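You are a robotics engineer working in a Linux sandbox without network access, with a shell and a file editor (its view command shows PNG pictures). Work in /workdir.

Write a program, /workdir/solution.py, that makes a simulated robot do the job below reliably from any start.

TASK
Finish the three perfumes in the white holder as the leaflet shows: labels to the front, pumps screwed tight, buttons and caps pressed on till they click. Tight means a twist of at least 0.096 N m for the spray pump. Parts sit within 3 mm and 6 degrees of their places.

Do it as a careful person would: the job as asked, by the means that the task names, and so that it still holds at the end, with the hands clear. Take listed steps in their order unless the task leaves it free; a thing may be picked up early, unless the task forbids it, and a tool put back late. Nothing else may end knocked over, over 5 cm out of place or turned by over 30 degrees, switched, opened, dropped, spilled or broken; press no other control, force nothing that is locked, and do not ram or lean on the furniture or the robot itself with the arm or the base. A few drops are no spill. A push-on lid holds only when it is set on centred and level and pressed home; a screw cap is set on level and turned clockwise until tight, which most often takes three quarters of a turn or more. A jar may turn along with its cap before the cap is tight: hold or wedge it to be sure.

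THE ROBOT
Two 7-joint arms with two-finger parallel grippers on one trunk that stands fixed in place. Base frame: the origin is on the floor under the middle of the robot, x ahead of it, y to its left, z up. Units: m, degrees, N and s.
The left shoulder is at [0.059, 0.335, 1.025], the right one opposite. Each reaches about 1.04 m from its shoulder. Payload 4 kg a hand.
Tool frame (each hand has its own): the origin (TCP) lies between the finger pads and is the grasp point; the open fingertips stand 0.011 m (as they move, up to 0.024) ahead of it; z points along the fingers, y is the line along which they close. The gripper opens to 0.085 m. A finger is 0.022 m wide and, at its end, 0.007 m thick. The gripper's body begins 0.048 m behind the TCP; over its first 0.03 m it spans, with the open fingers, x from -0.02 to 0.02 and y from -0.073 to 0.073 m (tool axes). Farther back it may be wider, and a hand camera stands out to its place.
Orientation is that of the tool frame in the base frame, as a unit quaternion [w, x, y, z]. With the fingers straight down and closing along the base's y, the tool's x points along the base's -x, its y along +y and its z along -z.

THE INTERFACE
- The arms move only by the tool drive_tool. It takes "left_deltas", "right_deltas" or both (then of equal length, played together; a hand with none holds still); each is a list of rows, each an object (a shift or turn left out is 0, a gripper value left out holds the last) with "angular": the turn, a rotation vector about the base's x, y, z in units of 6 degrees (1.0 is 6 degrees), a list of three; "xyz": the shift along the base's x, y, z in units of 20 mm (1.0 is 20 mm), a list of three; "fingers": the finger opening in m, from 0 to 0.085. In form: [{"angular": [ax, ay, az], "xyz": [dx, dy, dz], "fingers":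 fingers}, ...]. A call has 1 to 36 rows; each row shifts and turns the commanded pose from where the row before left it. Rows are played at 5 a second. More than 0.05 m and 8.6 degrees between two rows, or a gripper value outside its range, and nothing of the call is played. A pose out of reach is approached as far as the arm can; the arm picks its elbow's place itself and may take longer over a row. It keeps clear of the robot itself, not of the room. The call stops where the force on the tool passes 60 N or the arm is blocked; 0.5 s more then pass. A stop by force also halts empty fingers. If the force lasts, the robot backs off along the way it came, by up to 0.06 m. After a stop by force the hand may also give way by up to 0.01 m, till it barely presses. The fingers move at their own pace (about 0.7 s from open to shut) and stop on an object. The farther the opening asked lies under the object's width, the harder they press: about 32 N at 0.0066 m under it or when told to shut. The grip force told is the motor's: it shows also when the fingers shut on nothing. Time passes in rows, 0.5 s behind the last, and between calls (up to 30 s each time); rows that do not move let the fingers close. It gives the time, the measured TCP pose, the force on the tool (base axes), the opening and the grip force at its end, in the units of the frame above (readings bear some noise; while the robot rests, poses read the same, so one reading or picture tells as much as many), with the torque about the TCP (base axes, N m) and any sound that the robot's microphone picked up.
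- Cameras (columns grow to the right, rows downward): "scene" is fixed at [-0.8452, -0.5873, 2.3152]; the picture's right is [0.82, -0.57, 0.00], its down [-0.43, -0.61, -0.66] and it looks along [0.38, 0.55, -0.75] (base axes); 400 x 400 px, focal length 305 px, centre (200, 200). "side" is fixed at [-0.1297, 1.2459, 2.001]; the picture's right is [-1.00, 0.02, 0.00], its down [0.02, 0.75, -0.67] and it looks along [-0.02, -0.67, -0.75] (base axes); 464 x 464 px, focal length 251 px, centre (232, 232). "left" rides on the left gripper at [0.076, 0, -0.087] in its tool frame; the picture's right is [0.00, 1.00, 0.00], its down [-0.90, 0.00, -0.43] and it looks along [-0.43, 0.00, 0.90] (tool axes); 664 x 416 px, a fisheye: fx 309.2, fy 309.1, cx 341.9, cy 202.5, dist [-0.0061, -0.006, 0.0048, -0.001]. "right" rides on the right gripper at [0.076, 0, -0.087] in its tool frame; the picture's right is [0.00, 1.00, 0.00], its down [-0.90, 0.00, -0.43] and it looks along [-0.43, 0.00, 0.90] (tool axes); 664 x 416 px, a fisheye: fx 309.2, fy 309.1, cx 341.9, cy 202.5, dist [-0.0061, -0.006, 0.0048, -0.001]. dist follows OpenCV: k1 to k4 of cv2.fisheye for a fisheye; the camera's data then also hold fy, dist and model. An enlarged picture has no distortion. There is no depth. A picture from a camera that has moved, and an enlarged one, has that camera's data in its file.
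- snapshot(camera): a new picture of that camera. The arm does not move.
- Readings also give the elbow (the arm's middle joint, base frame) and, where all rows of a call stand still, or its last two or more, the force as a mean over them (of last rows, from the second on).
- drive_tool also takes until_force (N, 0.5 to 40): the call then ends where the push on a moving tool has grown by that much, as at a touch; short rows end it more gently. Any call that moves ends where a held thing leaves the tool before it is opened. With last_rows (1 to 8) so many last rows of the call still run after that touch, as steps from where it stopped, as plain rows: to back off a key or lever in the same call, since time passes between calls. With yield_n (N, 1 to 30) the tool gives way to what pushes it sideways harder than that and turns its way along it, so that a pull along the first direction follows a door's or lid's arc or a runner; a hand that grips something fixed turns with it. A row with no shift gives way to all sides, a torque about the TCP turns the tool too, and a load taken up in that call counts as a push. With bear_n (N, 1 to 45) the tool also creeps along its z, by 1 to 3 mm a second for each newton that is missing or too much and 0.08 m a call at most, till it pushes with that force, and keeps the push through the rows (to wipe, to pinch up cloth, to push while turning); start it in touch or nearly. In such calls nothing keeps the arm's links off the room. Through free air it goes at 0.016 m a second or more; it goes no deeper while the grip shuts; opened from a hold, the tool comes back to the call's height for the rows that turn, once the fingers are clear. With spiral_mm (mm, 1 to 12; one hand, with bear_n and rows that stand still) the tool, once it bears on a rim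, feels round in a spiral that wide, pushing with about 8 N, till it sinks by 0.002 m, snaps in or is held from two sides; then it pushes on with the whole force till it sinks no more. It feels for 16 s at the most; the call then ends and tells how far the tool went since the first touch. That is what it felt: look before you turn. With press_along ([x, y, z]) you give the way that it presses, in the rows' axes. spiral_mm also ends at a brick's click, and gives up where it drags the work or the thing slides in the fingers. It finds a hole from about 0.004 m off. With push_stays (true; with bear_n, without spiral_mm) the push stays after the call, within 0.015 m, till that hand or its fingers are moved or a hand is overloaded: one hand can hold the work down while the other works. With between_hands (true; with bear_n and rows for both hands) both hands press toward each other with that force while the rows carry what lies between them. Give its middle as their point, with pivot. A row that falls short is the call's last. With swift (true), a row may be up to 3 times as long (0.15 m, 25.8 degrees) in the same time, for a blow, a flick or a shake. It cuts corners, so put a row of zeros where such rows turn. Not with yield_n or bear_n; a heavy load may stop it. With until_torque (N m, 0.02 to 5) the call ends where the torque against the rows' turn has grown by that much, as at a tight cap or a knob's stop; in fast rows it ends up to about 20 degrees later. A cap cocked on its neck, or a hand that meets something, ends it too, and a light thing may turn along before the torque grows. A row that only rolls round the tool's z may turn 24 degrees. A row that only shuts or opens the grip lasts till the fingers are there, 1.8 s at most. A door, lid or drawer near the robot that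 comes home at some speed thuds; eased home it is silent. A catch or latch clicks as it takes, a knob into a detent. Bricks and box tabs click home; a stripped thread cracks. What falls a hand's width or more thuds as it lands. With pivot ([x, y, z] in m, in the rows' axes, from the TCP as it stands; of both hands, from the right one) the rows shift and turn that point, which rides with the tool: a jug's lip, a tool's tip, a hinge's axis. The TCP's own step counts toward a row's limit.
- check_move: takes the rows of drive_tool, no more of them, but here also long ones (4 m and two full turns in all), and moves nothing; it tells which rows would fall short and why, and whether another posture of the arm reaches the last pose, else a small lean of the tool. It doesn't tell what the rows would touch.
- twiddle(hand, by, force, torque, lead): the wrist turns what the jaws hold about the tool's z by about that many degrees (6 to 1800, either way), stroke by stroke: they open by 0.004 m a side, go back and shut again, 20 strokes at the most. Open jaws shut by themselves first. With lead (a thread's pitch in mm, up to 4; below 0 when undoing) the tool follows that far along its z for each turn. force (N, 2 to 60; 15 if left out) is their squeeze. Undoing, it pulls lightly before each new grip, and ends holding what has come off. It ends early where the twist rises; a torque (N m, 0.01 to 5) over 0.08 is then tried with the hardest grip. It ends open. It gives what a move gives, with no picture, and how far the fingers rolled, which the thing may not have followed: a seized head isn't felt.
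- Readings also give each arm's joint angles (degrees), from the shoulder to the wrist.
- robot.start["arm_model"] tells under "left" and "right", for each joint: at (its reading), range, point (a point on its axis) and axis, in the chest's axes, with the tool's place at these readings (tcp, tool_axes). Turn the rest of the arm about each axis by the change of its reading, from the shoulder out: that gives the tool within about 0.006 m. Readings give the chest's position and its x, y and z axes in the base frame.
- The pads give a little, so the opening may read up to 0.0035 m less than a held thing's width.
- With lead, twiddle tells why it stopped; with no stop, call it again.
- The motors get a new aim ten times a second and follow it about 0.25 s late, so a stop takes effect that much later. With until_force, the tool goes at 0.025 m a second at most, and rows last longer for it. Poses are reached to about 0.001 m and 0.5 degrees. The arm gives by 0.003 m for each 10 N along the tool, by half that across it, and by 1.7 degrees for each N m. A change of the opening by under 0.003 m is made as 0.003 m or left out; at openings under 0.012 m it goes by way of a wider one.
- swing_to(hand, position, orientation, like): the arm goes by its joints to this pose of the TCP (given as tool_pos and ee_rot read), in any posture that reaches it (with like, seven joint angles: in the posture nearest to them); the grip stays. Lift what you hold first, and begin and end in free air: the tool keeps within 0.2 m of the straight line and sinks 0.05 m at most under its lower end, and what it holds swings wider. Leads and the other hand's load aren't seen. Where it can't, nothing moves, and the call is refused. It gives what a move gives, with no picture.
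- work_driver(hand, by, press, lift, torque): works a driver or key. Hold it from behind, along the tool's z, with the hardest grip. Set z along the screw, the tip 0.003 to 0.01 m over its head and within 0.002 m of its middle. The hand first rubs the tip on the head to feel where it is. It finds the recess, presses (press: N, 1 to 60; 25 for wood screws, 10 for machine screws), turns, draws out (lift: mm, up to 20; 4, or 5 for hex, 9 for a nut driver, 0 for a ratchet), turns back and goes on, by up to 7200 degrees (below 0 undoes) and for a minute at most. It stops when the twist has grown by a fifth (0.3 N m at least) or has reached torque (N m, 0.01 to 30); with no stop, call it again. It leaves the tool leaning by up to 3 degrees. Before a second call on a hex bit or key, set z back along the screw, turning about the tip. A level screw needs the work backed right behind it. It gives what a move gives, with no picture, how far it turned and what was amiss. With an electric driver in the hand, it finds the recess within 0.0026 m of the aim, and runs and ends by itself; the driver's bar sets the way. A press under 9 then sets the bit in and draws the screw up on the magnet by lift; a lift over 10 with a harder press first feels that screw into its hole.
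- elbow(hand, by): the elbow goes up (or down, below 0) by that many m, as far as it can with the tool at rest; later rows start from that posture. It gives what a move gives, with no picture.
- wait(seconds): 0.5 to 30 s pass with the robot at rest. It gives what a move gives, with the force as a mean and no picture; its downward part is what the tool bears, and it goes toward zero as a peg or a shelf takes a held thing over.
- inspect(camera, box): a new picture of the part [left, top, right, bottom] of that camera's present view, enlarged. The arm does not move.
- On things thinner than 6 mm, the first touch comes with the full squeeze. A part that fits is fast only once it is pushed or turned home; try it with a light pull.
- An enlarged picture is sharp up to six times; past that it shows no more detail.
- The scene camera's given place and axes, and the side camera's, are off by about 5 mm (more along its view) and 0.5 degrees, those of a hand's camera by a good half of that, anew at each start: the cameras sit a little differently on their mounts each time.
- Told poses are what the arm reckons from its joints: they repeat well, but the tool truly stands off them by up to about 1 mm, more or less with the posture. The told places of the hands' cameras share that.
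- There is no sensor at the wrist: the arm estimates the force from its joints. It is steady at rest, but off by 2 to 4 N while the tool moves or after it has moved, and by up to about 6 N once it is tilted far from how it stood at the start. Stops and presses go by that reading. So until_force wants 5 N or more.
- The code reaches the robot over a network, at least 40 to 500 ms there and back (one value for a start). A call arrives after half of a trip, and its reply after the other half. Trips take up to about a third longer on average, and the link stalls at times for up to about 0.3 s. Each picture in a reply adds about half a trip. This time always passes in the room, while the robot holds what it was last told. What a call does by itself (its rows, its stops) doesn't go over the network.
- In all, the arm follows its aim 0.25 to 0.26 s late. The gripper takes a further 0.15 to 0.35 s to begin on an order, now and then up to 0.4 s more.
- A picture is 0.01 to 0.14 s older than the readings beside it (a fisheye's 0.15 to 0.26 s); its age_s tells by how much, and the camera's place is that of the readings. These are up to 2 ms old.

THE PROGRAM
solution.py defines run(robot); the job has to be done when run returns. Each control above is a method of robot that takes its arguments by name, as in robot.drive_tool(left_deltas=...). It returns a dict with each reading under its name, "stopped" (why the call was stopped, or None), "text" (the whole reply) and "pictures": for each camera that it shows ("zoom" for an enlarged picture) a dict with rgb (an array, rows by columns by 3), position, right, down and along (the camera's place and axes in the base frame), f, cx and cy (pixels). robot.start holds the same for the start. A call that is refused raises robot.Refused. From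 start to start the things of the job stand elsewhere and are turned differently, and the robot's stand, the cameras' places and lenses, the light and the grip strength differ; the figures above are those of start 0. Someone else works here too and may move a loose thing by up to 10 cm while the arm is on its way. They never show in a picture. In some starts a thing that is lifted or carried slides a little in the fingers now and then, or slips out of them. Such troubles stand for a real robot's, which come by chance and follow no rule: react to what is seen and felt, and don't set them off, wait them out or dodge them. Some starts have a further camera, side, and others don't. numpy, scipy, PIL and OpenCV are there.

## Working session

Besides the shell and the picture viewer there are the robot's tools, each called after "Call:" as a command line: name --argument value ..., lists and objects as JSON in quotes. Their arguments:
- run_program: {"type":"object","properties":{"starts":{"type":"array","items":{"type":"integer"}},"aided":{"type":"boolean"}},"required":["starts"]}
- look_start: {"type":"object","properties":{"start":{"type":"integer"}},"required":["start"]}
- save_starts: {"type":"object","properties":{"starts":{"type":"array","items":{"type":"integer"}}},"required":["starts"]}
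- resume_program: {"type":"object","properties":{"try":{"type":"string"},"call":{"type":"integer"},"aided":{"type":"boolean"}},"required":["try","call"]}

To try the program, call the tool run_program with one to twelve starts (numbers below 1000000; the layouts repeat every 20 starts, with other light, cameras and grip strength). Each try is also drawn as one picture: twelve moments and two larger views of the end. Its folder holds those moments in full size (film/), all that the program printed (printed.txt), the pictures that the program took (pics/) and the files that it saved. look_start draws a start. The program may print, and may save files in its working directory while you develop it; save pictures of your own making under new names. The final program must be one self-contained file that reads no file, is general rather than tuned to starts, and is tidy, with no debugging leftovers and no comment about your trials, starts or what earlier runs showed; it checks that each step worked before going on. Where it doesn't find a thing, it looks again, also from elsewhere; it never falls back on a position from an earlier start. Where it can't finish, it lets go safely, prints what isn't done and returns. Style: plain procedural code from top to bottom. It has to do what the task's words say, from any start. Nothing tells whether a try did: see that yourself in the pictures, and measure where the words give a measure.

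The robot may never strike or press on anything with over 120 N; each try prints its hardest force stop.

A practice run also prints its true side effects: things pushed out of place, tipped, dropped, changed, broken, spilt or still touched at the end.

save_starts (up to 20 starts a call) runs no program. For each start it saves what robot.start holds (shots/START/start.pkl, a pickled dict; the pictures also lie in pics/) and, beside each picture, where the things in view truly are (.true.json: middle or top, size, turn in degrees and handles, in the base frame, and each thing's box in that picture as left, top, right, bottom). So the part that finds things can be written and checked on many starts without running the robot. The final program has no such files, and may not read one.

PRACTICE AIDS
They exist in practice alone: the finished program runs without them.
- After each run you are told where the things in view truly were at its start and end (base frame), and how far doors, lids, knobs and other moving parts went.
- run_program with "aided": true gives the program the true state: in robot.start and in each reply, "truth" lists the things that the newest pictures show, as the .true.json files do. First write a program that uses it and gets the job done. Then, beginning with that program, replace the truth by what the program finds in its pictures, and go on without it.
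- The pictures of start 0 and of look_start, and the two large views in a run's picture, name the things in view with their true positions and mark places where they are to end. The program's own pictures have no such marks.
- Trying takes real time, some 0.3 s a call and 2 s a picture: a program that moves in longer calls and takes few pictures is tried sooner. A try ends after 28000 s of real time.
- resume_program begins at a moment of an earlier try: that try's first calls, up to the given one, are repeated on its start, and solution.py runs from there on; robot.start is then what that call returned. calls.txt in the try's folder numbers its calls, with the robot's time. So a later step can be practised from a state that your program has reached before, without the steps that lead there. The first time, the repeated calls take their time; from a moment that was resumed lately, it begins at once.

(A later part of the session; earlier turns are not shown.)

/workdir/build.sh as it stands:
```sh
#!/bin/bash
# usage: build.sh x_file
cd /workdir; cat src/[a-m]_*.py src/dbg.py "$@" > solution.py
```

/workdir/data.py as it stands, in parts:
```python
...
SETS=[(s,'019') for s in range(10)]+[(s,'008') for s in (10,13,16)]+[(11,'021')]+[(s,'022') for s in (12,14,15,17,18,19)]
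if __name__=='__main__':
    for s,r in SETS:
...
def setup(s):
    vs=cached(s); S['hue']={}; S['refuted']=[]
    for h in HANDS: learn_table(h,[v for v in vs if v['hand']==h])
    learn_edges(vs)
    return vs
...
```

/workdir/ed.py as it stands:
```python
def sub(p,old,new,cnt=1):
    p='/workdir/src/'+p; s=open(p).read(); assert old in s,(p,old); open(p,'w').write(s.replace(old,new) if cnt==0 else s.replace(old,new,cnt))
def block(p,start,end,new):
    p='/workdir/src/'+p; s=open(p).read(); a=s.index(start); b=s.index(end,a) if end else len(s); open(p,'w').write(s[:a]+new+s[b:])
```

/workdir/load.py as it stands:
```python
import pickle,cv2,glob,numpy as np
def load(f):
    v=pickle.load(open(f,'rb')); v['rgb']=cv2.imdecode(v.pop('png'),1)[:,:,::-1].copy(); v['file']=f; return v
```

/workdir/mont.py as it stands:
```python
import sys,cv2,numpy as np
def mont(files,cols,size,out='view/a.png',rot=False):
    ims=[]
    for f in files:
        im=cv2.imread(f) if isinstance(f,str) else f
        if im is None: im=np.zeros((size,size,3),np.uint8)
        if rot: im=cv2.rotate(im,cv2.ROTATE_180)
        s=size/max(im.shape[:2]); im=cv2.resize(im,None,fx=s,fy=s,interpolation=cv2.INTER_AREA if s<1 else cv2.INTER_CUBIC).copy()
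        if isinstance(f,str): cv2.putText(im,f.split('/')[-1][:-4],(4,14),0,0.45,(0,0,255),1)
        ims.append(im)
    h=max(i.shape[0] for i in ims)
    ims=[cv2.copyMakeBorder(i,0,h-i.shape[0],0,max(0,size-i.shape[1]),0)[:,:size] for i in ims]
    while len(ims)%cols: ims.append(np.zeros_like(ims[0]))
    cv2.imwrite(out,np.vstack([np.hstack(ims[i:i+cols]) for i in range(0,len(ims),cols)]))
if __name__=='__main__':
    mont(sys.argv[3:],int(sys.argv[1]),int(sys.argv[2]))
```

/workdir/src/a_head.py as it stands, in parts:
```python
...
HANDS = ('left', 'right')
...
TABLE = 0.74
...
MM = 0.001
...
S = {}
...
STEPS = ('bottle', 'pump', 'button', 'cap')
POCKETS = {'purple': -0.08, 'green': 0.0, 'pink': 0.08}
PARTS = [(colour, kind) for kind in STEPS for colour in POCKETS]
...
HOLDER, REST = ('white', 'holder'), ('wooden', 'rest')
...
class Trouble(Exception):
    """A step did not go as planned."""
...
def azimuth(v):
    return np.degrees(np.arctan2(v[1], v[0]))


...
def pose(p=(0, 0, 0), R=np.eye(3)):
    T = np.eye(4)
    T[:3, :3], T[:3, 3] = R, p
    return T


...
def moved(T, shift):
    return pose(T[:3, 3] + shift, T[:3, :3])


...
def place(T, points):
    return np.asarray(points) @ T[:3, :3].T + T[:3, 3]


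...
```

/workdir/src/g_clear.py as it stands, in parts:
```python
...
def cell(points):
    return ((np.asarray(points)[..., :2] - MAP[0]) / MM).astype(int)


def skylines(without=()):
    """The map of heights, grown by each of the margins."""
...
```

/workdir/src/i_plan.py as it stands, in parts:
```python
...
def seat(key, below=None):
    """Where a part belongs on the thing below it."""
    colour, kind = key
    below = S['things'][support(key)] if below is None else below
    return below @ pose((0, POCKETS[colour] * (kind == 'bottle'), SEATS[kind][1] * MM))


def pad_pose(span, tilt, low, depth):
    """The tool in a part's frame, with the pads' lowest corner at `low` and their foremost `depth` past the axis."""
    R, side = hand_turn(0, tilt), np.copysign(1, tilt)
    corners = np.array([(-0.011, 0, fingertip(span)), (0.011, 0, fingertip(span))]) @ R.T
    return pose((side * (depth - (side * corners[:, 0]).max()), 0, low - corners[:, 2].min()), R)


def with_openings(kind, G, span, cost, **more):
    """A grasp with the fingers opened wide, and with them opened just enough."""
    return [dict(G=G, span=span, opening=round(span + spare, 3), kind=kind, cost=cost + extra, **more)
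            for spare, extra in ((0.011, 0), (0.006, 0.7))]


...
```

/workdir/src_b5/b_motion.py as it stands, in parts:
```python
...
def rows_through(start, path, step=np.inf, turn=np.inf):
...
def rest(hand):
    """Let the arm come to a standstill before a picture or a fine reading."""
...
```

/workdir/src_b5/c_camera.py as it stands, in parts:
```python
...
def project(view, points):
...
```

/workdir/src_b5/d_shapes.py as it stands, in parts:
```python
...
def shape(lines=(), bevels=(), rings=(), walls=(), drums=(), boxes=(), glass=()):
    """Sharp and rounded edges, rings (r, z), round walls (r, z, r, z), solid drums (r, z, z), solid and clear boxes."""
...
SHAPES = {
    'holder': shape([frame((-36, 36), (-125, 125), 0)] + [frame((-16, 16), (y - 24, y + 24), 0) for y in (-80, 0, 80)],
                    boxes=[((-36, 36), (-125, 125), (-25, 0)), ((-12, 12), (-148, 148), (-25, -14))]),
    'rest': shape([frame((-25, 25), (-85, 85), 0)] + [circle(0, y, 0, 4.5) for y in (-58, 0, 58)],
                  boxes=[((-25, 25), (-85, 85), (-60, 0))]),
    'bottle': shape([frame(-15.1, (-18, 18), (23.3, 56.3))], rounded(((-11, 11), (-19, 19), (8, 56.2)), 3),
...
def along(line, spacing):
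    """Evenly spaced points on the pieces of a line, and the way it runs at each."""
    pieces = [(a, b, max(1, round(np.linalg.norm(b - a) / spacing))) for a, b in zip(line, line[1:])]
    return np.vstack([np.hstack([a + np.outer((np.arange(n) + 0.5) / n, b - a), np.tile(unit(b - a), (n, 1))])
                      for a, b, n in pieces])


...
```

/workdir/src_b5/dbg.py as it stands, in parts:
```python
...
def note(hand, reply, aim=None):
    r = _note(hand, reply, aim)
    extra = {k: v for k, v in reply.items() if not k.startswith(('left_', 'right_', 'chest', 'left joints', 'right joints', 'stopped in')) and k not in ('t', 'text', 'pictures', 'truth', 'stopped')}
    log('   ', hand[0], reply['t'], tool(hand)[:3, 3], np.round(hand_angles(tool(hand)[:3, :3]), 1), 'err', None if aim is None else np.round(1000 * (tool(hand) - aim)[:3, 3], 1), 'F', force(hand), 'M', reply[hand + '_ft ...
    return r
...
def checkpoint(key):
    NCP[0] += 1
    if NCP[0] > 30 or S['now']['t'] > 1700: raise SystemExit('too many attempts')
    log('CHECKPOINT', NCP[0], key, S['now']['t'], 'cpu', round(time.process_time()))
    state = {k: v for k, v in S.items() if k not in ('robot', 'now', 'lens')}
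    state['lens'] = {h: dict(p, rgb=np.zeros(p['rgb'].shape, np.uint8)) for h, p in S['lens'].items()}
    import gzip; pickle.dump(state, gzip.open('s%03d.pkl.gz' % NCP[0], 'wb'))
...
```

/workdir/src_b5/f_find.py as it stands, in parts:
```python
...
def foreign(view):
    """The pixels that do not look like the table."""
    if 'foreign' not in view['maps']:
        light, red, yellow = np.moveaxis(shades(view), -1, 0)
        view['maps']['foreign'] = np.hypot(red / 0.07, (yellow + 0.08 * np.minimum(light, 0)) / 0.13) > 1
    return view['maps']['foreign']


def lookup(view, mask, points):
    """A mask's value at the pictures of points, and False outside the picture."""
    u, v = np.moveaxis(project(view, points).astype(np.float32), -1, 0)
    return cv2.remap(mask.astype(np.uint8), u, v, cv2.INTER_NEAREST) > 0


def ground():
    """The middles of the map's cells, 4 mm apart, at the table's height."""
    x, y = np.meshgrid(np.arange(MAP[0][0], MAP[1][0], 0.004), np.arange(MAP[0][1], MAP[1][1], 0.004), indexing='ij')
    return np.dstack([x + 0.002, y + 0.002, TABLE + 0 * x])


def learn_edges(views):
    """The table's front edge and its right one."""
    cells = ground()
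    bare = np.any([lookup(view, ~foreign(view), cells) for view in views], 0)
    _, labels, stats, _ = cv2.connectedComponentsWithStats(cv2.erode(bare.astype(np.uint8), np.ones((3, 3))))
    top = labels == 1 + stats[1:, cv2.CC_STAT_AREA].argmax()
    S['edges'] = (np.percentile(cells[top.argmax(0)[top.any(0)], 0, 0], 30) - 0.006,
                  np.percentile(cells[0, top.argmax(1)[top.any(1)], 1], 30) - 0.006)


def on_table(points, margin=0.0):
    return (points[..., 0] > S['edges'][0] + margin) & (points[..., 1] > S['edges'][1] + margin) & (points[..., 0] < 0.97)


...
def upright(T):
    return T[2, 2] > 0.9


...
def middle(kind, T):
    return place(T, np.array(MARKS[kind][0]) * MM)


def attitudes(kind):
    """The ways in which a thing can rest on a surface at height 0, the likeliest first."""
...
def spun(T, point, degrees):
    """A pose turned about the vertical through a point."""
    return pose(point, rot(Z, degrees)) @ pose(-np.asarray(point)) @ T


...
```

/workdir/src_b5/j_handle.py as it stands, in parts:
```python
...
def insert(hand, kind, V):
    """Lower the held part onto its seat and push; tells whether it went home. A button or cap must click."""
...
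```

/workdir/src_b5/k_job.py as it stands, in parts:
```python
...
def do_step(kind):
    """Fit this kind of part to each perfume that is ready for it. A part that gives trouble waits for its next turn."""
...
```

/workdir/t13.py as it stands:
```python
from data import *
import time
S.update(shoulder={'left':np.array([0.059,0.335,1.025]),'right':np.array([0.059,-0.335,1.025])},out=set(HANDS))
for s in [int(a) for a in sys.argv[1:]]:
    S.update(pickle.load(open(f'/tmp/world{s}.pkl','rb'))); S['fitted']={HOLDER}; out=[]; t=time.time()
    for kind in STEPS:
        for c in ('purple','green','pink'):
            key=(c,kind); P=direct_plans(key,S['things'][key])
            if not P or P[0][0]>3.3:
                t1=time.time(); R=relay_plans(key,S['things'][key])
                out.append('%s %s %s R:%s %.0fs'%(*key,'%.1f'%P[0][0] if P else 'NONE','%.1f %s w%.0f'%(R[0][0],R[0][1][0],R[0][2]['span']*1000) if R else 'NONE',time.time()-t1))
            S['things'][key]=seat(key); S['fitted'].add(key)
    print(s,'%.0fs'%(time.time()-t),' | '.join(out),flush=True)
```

```bash
cd /workdir && cat > /tmp/e3.py <<'E'
import sys; sys.path.insert(0,'/workdir')
from ed import *
block('i_plan.py',"        holds = ((22.2, 5.5","    return found\n\n\ndef way_out",'''        collar = [(22.2, tilt, 3 + (depth + 10) * np.tan(np.radians(tilt - 90)), depth, cost)
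                  for tilt in (100, 105, 110) for depth, cost in ((10, 0.5), (6.5, 1.2), (4, 2.5))]
        tube = [(3, tilt, low, 8, cost) for tilt in (60, 75, 90, 100, 110, 125) for low, cost in ((-38, 2.8), (-52, 3.0))]
        for (span, tilt, low, depth, cost), flip in itertools.product(collar + tube + [(14, 100, 17.5, 5, 3.8)], (1, -1)):
            found += with_openings(kind, pad_pose(span * MM, flip * tilt, low * MM, depth * MM), span * MM, cost)
''')
E
python /tmp/e3.py && cat > t34.py <<'E'
from data import *
W=[pickle.load(open(f'/tmp/world{s}.pkl','rb')) for s in range(20)]
import collections
D=collections.defaultdict(list); gaps=collections.defaultdict(list)
for w in W:
    th=w['things']; hy=th[HOLDER][1,3]
    print('holder',th[HOLDER][:3,3].round(3),round(azimuth(th[HOLDER][:3,0])),'edges',np.round(w['edges'],3),'dy',round(w['edges'][1]-hy,3),'rest',(th[REST][:2,3]-[0,hy]).round(2),round(azimuth(th[REST][:3,0])), 'standing',[k[0] for k,T in th.items() if k[1]=='pump' and upright(T)])
    for k,T in th.items():
        D[k,upright(T)].append(middle(k[1],T)[:2]-[0,hy])
    for a,b in itertools.combinations(th,2):
        if a[1]=='pump' and upright(th[a]) or b[1]=='pump' and upright(th[b]): continue
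        pa,pb=[np.vstack([along(np.vstack([h,h[:1]]),0.002)[:,:2] for h in [np.c_[cv2.convexHull(place(th[k],hl)[:,:2].astype(np.float32))[:,0],np.zeros(len(cv2.convexHull(place(th[k],hl)[:,:2].astype(np.float32))))] for hl in SHAPES[k[1]]['hulls']]]) for k in (a,b)]
        gaps[tuple(sorted((a[1],b[1])))].append(np.linalg.norm(pa[:,None]-pb,axis=-1).min())
for k in sorted(D): 
    p=np.array(D[k]); print(k,len(p),p.min(0).round(2),p.max(0).round(2))
for k in sorted(gaps): print(k,(np.sort(gaps[k])[:6]*1000).round())
E
python t34.py
```

```text
holder [0.684 0.23  0.765] 0 edges [ 0.488 -0.216] dy -0.446 rest [ 0.54 -0.33] -4 standing ['purple', 'pink']
holder [0.682 0.03  0.765] 0 edges [ 0.488 -0.416] dy -0.446 rest [ 0.6  -0.32] -13 standing ['purple', 'pink']
holder [ 0.682 -0.069  0.765] 0 edges [ 0.488 -0.516] dy -0.447 rest [ 0.55 -0.34] -175 standing ['green']
holder [0.683 0.131 0.765] 0 edges [ 0.488 -0.316] dy -0.447 rest [ 0.62 -0.32] -22 standing ['pink', 'purple']
holder [ 0.683 -0.021  0.765] 0 edges [ 0.488 -0.468] dy -0.447 rest [ 0.68 -0.25] -154 standing ['green', 'purple']
holder [0.685 0.08  0.765] 0 edges [ 0.492 -0.368] dy -0.448 rest [ 0.57 -0.27] -177 standing ['purple']
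holder [ 0.686 -0.021  0.765] 0 edges [ 0.488 -0.468] dy -0.447 rest [ 0.56 -0.32] -5 standing ['purple', 'pink']
holder [0.684 0.03  0.765] 0 edges [ 0.488 -0.416] dy -0.446 rest [ 0.65 -0.3 ] -177 standing ['pink', 'purple']
holder [0.683 0.13  0.765] 0 edges [ 0.488 -0.316] dy -0.446 rest [ 0.55 -0.35] -6 standing ['pink', 'purple']
holder [0.684 0.03  0.765] 0 edges [ 0.488 -0.416] dy -0.446 rest [ 0.59 -0.31] -5 standing ['purple']
holder [ 0.685 -0.02   0.765] 0 edges [ 0.488 -0.464] dy -0.444 rest [ 0.58 -0.34] -178 standing ['purple', 'green']
holder [0.682 0.226 0.765] 0 edges [ 0.488 -0.476] dy -0.702 rest [ 0.66 -0.31] 180 standing ['purple']
holder [0.685 0.127 0.765] 0 edges [ 0.488 -0.316] dy -0.443 rest [ 0.58 -0.26] -177 standing ['purple', 'green']
holder [0.686 0.081 0.765] 0 edges [ 0.488 -0.364] dy -0.445 rest [ 0.7  -0.26] -177 standing ['purple']
holder [0.687 0.08  0.765] 0 edges [ 0.488 -0.364] dy -0.444 rest [ 0.57 -0.31] 180 standing ['purple']
holder [0.685 0.077 0.765] 0 edges [ 0.492 -0.368] dy -0.445 rest [ 0.61 -0.3 ] -169 standing ['purple', 'pink']
holder [0.685 0.029 0.765] 0 edges [ 0.488 -0.416] dy -0.445 rest [ 0.56 -0.34] -4 standing ['purple', 'pink']
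holder [0.68  0.131 0.765] 0 edges [ 0.488 -0.312] dy -0.443 rest [ 0.66 -0.33] -155 standing ['pink', 'purple']
holder [0.685 0.129 0.765] 0 edges [ 0.492 -0.316] dy -0.445 rest [ 0.56 -0.33] -174 standing ['pink', 'purple']
holder [0.684 0.032 0.765] 0 edges [ 0.488 -0.416] dy -0.448 rest [ 0.6  -0.21] -172 standing ['pink', 'purple']
(('green', 'bottle'), np.True_) 20 [ 0.54 -0.13] [0.78 0.32]
(('green', 'button'), np.False_) 14 [ 0.52 -0.19] [0.67 0.02]
(('green', 'button'), np.True_) 6 [ 0.51 -0.07] [0.61 0.04]
(('green', 'cap'), np.False_) 20 [ 0.51 -0.41] [0.78 0.01]
(('green', 'pump'), np.False_) 16 [ 0.53 -0.24] [ 0.65 -0.09]
(('green', 'pump'), np.True_) 4 [ 0.55 -0.4 ] [ 0.65 -0.2 ]
(('pink', 'bottle'), np.True_) 20 [ 0.52 -0.02] [0.85 0.37]
(('pink', 'button'), np.False_) 13 [ 0.52 -0.14] [0.64 0.08]
(('pink', 'button'), np.True_) 7 [ 0.51 -0.12] [0.62 0.12]
(('pink', 'cap'), np.False_) 20 [ 0.51 -0.37] [0.81 0.06]
(('pink', 'pump'), np.False_) 9 [ 0.53 -0.44] [ 0.75 -0.16]
(('pink', 'pump'), np.True_) 11 [ 0.54 -0.4 ] [ 0.69 -0.27]
(('purple', 'bottle'), np.True_) 20 [0.52 0.08] [0.81 0.4 ]
(('purple', 'button'), np.False_) 16 [ 0.54 -0.02] [0.67 0.22]
(('purple', 'button'), np.True_) 4 [ 0.53 -0.01] [0.59 0.1 ]
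(('purple', 'cap'), np.False_) 20 [ 0.51 -0.41] [0.82 0.07]
(('purple', 'pump'), np.False_) 1 [ 0.6  -0.22] [ 0.6  -0.22]
(('purple', 'pump'), np.True_) 19 [ 0.54 -0.35] [ 0.7  -0.21]
(('white', 'holder'), np.True_) 20 [ 0.65 -0.  ] [0.66 0.  ]
(('wooden', 'rest'), np.True_) 20 [ 0.54 -0.35] [ 0.7  -0.21]
('bottle', 'bottle') [25. 29. 30. 36. 41. 43.]
('bottle', 'button') [22. 25. 28. 29. 31. 41.]
('bottle', 'cap') [ 20.  73.  75. 118. 127. 129.]
('bottle', 'holder') [ 1.  5. 16. 20. 23. 25.]
('bottle', 'pump') [ 75. 110. 135. 154. 185. 200.]
('bottle', 'rest') [ 82. 182. 237. 242. 243. 259.]
('button', 'button') [25. 25. 27. 27. 29. 30.]
('button', 'cap') [14. 16. 21. 23. 31. 42.]
('button', 'holder') [11. 21. 23. 26. 27. 27.]
('button', 'pump') [33. 34. 41. 45. 46. 46.]
('button', 'rest') [ 50.  63.  84. 105. 109. 114.]
('cap', 'cap') [31. 32. 39. 44. 46. 48.]
('cap', 'holder') [ 1.  2.  6. 14. 16. 19.]
('cap', 'pump') [ 5. 17. 23. 32. 37. 38.]
('cap', 'rest') [10. 15. 21. 21. 22. 22.]
('holder', 'pump') [21. 24. 35. 41. 50. 56.]
('holder', 'rest') [20. 23. 36. 63. 71. 78.]
('pump', 'pump') [ 12. 107. 171. 199. 201. 252.]
('pump', 'rest') [ 1.  1.  6.  7. 14. 15.]
```

```bash
cd /workdir && cat > /tmp/v11.py <<'E'
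import sys; sys.path.insert(0,'/workdir')
from data import *
ims=[]
for s in (11,0):
    vs=setup(s); cells=ground()
    bare = np.any([lookup(view, ~foreign(view), cells) for view in vs], 0)
    im=np.zeros(cells.shape[:2]+(3,),np.uint8)
    for v in vs[::-1]:
        u,w=np.moveaxis(project(v,cells).astype(np.float32),-1,0); m=lookup(v,np.ones(v['rgb'].shape[:2]),cells)
        im[m]=cv2.remap(v['rgb'][:,:,::-1].copy(),u,w,cv2.INTER_LINEAR)[m]
    ims+= [im[::-1,::-1], np.dstack([bare*255]*3).astype(np.uint8)[::-1,::-1]]
cv2.imwrite('/workdir/view/a.png',cv2.resize(np.vstack([np.hstack(ims[:2]),np.hstack(ims[2:])]),None,fx=1.5,fy=1.5))
E
python /tmp/v11.py
```

```text
(no output)
```

View /workdir/view/a.png

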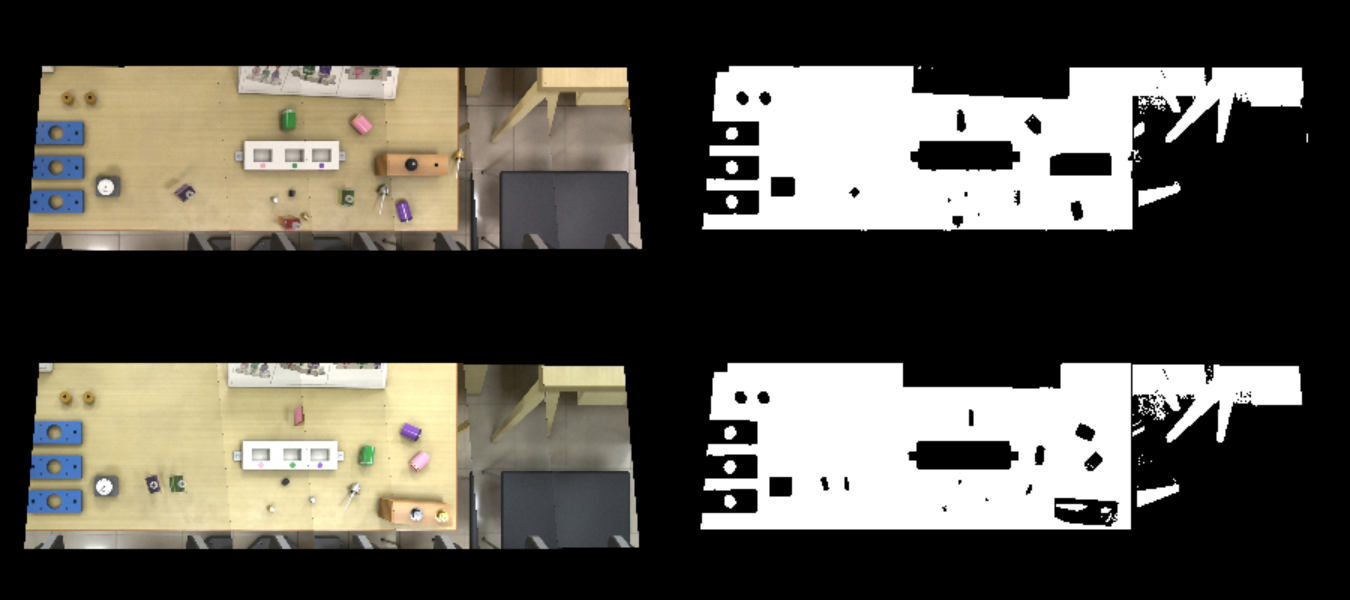

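```bash
cd /workdir && python - <<'E'
from ed import *
sub('f_find.py',"""    bare = np.any([lookup(view, ~foreign(view), cells) for view in views], 0)
    _, labels""","""    bare = np.any([lookup(view, ~foreign(view), cells) for view in views], 0) & (cells[..., 0] < 0.8)
    _, labels""")
E
cat > /tmp/ed2.py <<'E'
import sys; sys.path.insert(0,'/workdir')
from data import *
for s in range(20):
    vs=setup(s); w=pickle.load(open(f'/tmp/world{s}.pkl','rb')); print(s,np.round(S['edges'],3),round(S['edges'][1]-w['things'][HOLDER][1,3],3),end=' | ')
E
python /tmp/ed2.py; echo; python t8.py 11; python t13.py 11 4 5 9 14 15 19
```

```text
0 [ 0.488 -0.216] -0.446 | 1 [ 0.488 -0.416] -0.446 | 2 [ 0.488 -0.516] -0.447 | 3 [ 0.488 -0.316] -0.447 | 4 [ 0.488 -0.468] -0.447 | 5 [ 0.492 -0.368] -0.448 | 6 [ 0.488 -0.468] -0.447 | 7 [ 0.488 -0.416] -0.446 | 8 [ 0.488 -0.316] -0.446 | 9 [ 0.488 -0.416] -0.446 | 10 [ 0.488 -0.464] -0.444 | 11 [ 0.488 -0.22 ] -0.446 | 12 [ 0.488 -0.316] -0.443 | 13 [ 0.488 -0.364] -0.445 | 14 [ 0.488 -0.364] -0.444 | 15 [ 0.492 -0.368] -0.445 | 16 [ 0.488 -0.416] -0.445 | 17 [ 0.488 -0.312] -0.443 | 18 [ 0.492 -0.316] -0.445 | 19 [ 0.488 -0.416] -0.448 | 
11 14 14 10s 0.02s [] []
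11 35s green pump NONE R:3.5 l w22 4s | pink pump 3.5 R:2.9 r w22 9s | green cap 4.9 R:1.4 l w32 6s
4 29s purple bottle NONE R:1.0 l w46 2s | pink pump NONE R:6.1 r w22 3s | purple cap 3.4 R:1.7 r w32 9s
5 53s pink bottle NONE R:0.5 l w46 1s | green pump NONE R:6.8 r w14 12s | pink pump NONE R:5.0 r w3 12s | green cap 4.5 R:1.3 r w46 8s | pink cap 3.4 R:1.6 r w46 6s
9 29s pink pump NONE R:5.0 r w3 6s | purple cap 4.3 R:4.5 r w32 7s
14 47s pink bottle 4.5 R:0.3 l w30 2s | pink pump NONE R:5.0 r w3 26s | green cap NONE R:4.5 r w46 6s
15 54s green bottle 4.4 R:0.5 l w30 2s | green pump NONE R:5.2 l w3 31s | pink button 3.3 R:2.2 l w16 5s
19 62s green pump NONE R:5.6 l w3 28s | pink button NONE R:3.4 r w16 5s | purple cap 4.0 R:1.0 l w32 7s | pink cap NONE R:3.4 l w46 9s
```

```bash
cd /workdir && cat > t35.py <<'E'
# random layouts, planner only
from data import *
import time
def outline2(k,T):
    out=[]
    for hl in SHAPES[k[1]]['hulls']:
        h=cv2.convexHull(place(T,hl)[:,:2].astype(np.float32))[:,0]; out.append(h)
    return out
def layout(seed):
    r=np.random.default_rng(seed); w=pickle.load(open(f'/tmp/world{seed%20}.pkl','rb')); H=w['things'][HOLDER]; hy=H[1,3]
    S.clear(); S.update(w); S['things']=th={HOLDER:H}
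    def put(key,A,xr,yr,gap,turn=180):
        sky=skylines(); fixed=skylines([k for k in th if k not in(HOLDER,REST)])[0]>0; loose=(skylines([HOLDER,REST])[3]>0)
        for _ in range(3000):
            p=np.array([r.uniform(*xr),hy+r.uniform(*yr),TABLE]); T=spun(moved(A,p),p,r.uniform(-turn,turn))
            m=np.zeros(fixed.shape,np.uint8)
            for hl in SHAPES[key[1]]['hulls']: cv2.fillConvexPoly(m,cv2.convexHull(cell(place(T,hl))[:,::-1].astype(np.int32)),1)
            big=cv2.dilate(m,np.ones((2*gap+1,)*2))>0
            if not (fixed&(m>0)).any() and not (loose&big).any() and on_table(place(T,SHAPES[key[1]]['corners']),0.0).all(): th[key]=T; return
        raise Exception(key)
    put(REST,attitudes('rest')[0],(0.54,0.70),(-0.35,-0.21),1,26)
    for c,yr in (('green',(-0.13,0.32)),('pink',(-0.02,0.37)),('purple',(0.08,0.4))): put((c,'bottle'),attitudes('bottle')[0],(0.52,0.85 if r.random()<0.3 else 0.78),yr,12)
    holes=list(r.permutation([-0.058,0,0.058]))
    for c,p,xr,yr in (('purple',0.9,(0.53,0.7),(-0.35,-0.16)),('pink',0.55,(0.53,0.75),(-0.43,-0.16)),('green',0.2,(0.53,0.65),(-0.24,-0.09))):
        if r.random()<p: th[c,'pump']=th[REST]@pose(holes.pop()*Y)
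        else: put((c,'pump'),attitudes('pump')[0],xr,yr,4)
    for c,yr in (('green',(-0.19,0.04)),('pink',(-0.14,0.12)),('purple',(-0.02,0.22))): put((c,'button'),attitudes('button')[int(r.random()<0.3)],(0.51,0.67),yr,10)
    for c in POCKETS: put((c,'cap'),attitudes('cap')[0],(0.51,0.82),(-0.41,0.07),5)
    S.update(shoulder={'left':np.array([0.059,0.335,1.025]),'right':np.array([0.059,-0.335,1.025])},out={'left'},fitted={HOLDER},seated=set(),searches=collections.Counter(),rolled={},held=None,aim={h:np.eye(4) for h in HANDS})
class R:
    class Refused(Exception): pass
OUT=[]
def locate(key): pass
def use(hand): S['out']={hand}
def travel(*a): return True
def pick(hand,key,way,U): S['key']=key; S['w']=way['span']; OUT.append('%s%s'%(key[0][:2],key[1][:2]))
def put_in_place(hand,key,opening,T): S['things'][key]=seat(key); S['seated'].add(key); OUT[-1]+=':%.1f'%LAST[0]
def set_down(hand,opening,T): S['things'][S['key']]=T; OUT[-1]+=':R%.1f/%d'%(LAST[0],S['w']*1000); return True
def confirm(*a): pass
def screw(*a): pass
def free_hands(): pass
def checkpoint(*a): pass
LAST=[0]
def log(*a):
    if a[0]=='plan': LAST[0]=a[2]
    if a[0]=='TROUBLE': OUT.append('T!')
_print=print
def print(*a,**k): pass
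def picture(name):
    im=cv2.applyColorMap(np.clip(np.sqrt(skylines()[0])*15,0,255).astype(np.uint8),cv2.COLORMAP_TURBO)[100:750,250:1500][::-1,::-1].copy()
    for (c,kind),T in S['things'].items():
        i,j=cell(middle(kind,T)); cv2.putText(im,c[:2],(int(im.shape[1]-(j-250))+10,int(750-i)-10),0,0.7,(255,255,255),2)
    cv2.imwrite(name,im)
if __name__=='__main__':
  for seed in range(int(sys.argv[1]),int(sys.argv[2])):
    layout(seed); S['robot']=R; OUT.clear(); t=time.time()
    for kind in STEPS: do_step(kind)
    left=[k for k in PARTS if k not in S['fitted']]
    _print(seed,'%ds'%(time.time()-t),'FAIL' if left else 'ok',' '.join(o for o in OUT if 'R' in o or '!' in o or float(o.split(':')[1])>3.3),left or '',flush=True)
E
(OMP_NUM_THREADS=1 nohup python t35.py 100 140 > /tmp/r1.txt 2>&1 &) ; (OMP_NUM_THREADS=1 nohup python t35.py 140 180 > /tmp/r2.txt 2>&1 &); sleep 570; cat /tmp/r1.txt /tmp/r2.txt | cut -c1-200
```

```text
Traceback (most recent call last):
  File "/workdir/t35.py", line 57, in <module>
    for kind in STEPS: do_step(kind)
                       ~~~~~~~^^^^^^
  File "/workdir/src/k_job.py", line 48, in do_step
    checkpoint(key)
    ^^^^^^^^^^
NameError: name 'checkpoint' is not defined. Did you mean: 'breakpoint'?
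Traceback (most recent call last):
  File "/workdir/t35.py", line 57, in <module>
    for kind in STEPS: do_step(kind)
                       ~~~~~~~^^^^^^
  File "/workdir/src/k_job.py", line 48, in do_step
    checkpoint(key)
    ^^^^^^^^^^
NameError: name 'checkpoint' is not defined. Did you mean: 'breakpoint'?
```

```bash
cd /workdir && sed -i '2s/.*/exec(open("\/workdir\/dev.py").read())/' t35.py && (OMP_NUM_THREADS=1 nohup python t35.py 100 140 > /tmp/r1.txt 2>&1 &) ; cd /workdir; (OMP_NUM_THREADS=1 nohup python t35.py 140 180 > /tmp/r2.txt 2>&1 &); sleep 100; cat /tmp/r1.txt /tmp/r2.txt | cut -c1-200
```

```text
100 82s ok grbo:R1.3/30 grpu:3.5 pipu:R6.7/3 pica:R2.6/32 
```

```bash
cd /workdir && cat > src/x_drop.py <<'E'

# practice only: the fingers are opened on the way, to see how the program picks up after a dropped part
DROP = dict(at=None, done=set(), rng=None)
_pick = pick
def pick(hand, key, way, U):
    _pick(hand, key, way, U)
    if DROP['rng'] is None: DROP['rng'] = np.random.default_rng(int(S['lens']['left']['rgb'].sum()))
    DROP['at'] = None
    if key not in DROP['done'] and DROP['rng'].random() < 0.5:
        DROP['at'] = S['now']['t'] + DROP['rng'].uniform(1.5, 9)
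    DROP['done'].add(key)
_drive = drive
def drive(hand, path, step=0.04, fingers=None, **options):
    rows = rows_through(S['aim'][hand], path, step, 8.0)
    if S['held'] and DROP['at'] and S['now']['t'] + 0.2 * len(rows) + 0.5 > DROP['at']:
        n = int(np.clip((DROP['at'] - S['now']['t']) / 0.2, 0, len(rows) - 1)); DROP['at'] = None
        part = rows[:n + 3][-36:] if n < 33 else rows[:36]; n = min(n, 33)
        deltas = [dict(row, fingers=S['span'] + 0.006) if k >= n else row for k, (row, _) in enumerate(part)]
        reply = note(hand, S['robot'].drive_tool(**{hand + '_deltas': deltas}), part[-1][1])
        rest(hand)
        log('DROP', S['held'][0], (part[min(n + 1, len(part) - 1)][1] @ S['held'][1])[:3, 3], 'holder', S['things'][HOLDER][:3, 3])
        S['now']['stopped'] = 'the held thing left the tool'
        raise Trouble('dropped for practice')
    return _drive(hand, path, step, fingers, **options)
E
sed -i "s/if NCP\[0\] > 30 or S\['now'\]\['t'\] > 1700/if NCP[0] > 45 or S['now']['t'] > 3200/" src/dbg.py && ./build.sh src/x_drop.py; cat /tmp/r1.txt /tmp/r2.txt | cut -c1-200
```

```text
100 82s ok grbo:R1.3/30 grpu:3.5 pipu:R6.7/3 pica:R2.6/32 
101 36s ok grbu:R4.7/13 puca:R3.6/32 pica:3.6 
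102 24s ok grbu:R3.1/16 
140 120s FAIL grpu:R5.8/3 pica:R7.7/32 grbu:R4.4/13 T! T! T! T! T! T! pibu:R7.3/13 T! T! T! T! T! T! T! grca:R1.9/32 [('pink', 'pump'), ('purple', 'button'), ('pink', 'button'), ('purple', 'cap'), ('p
```

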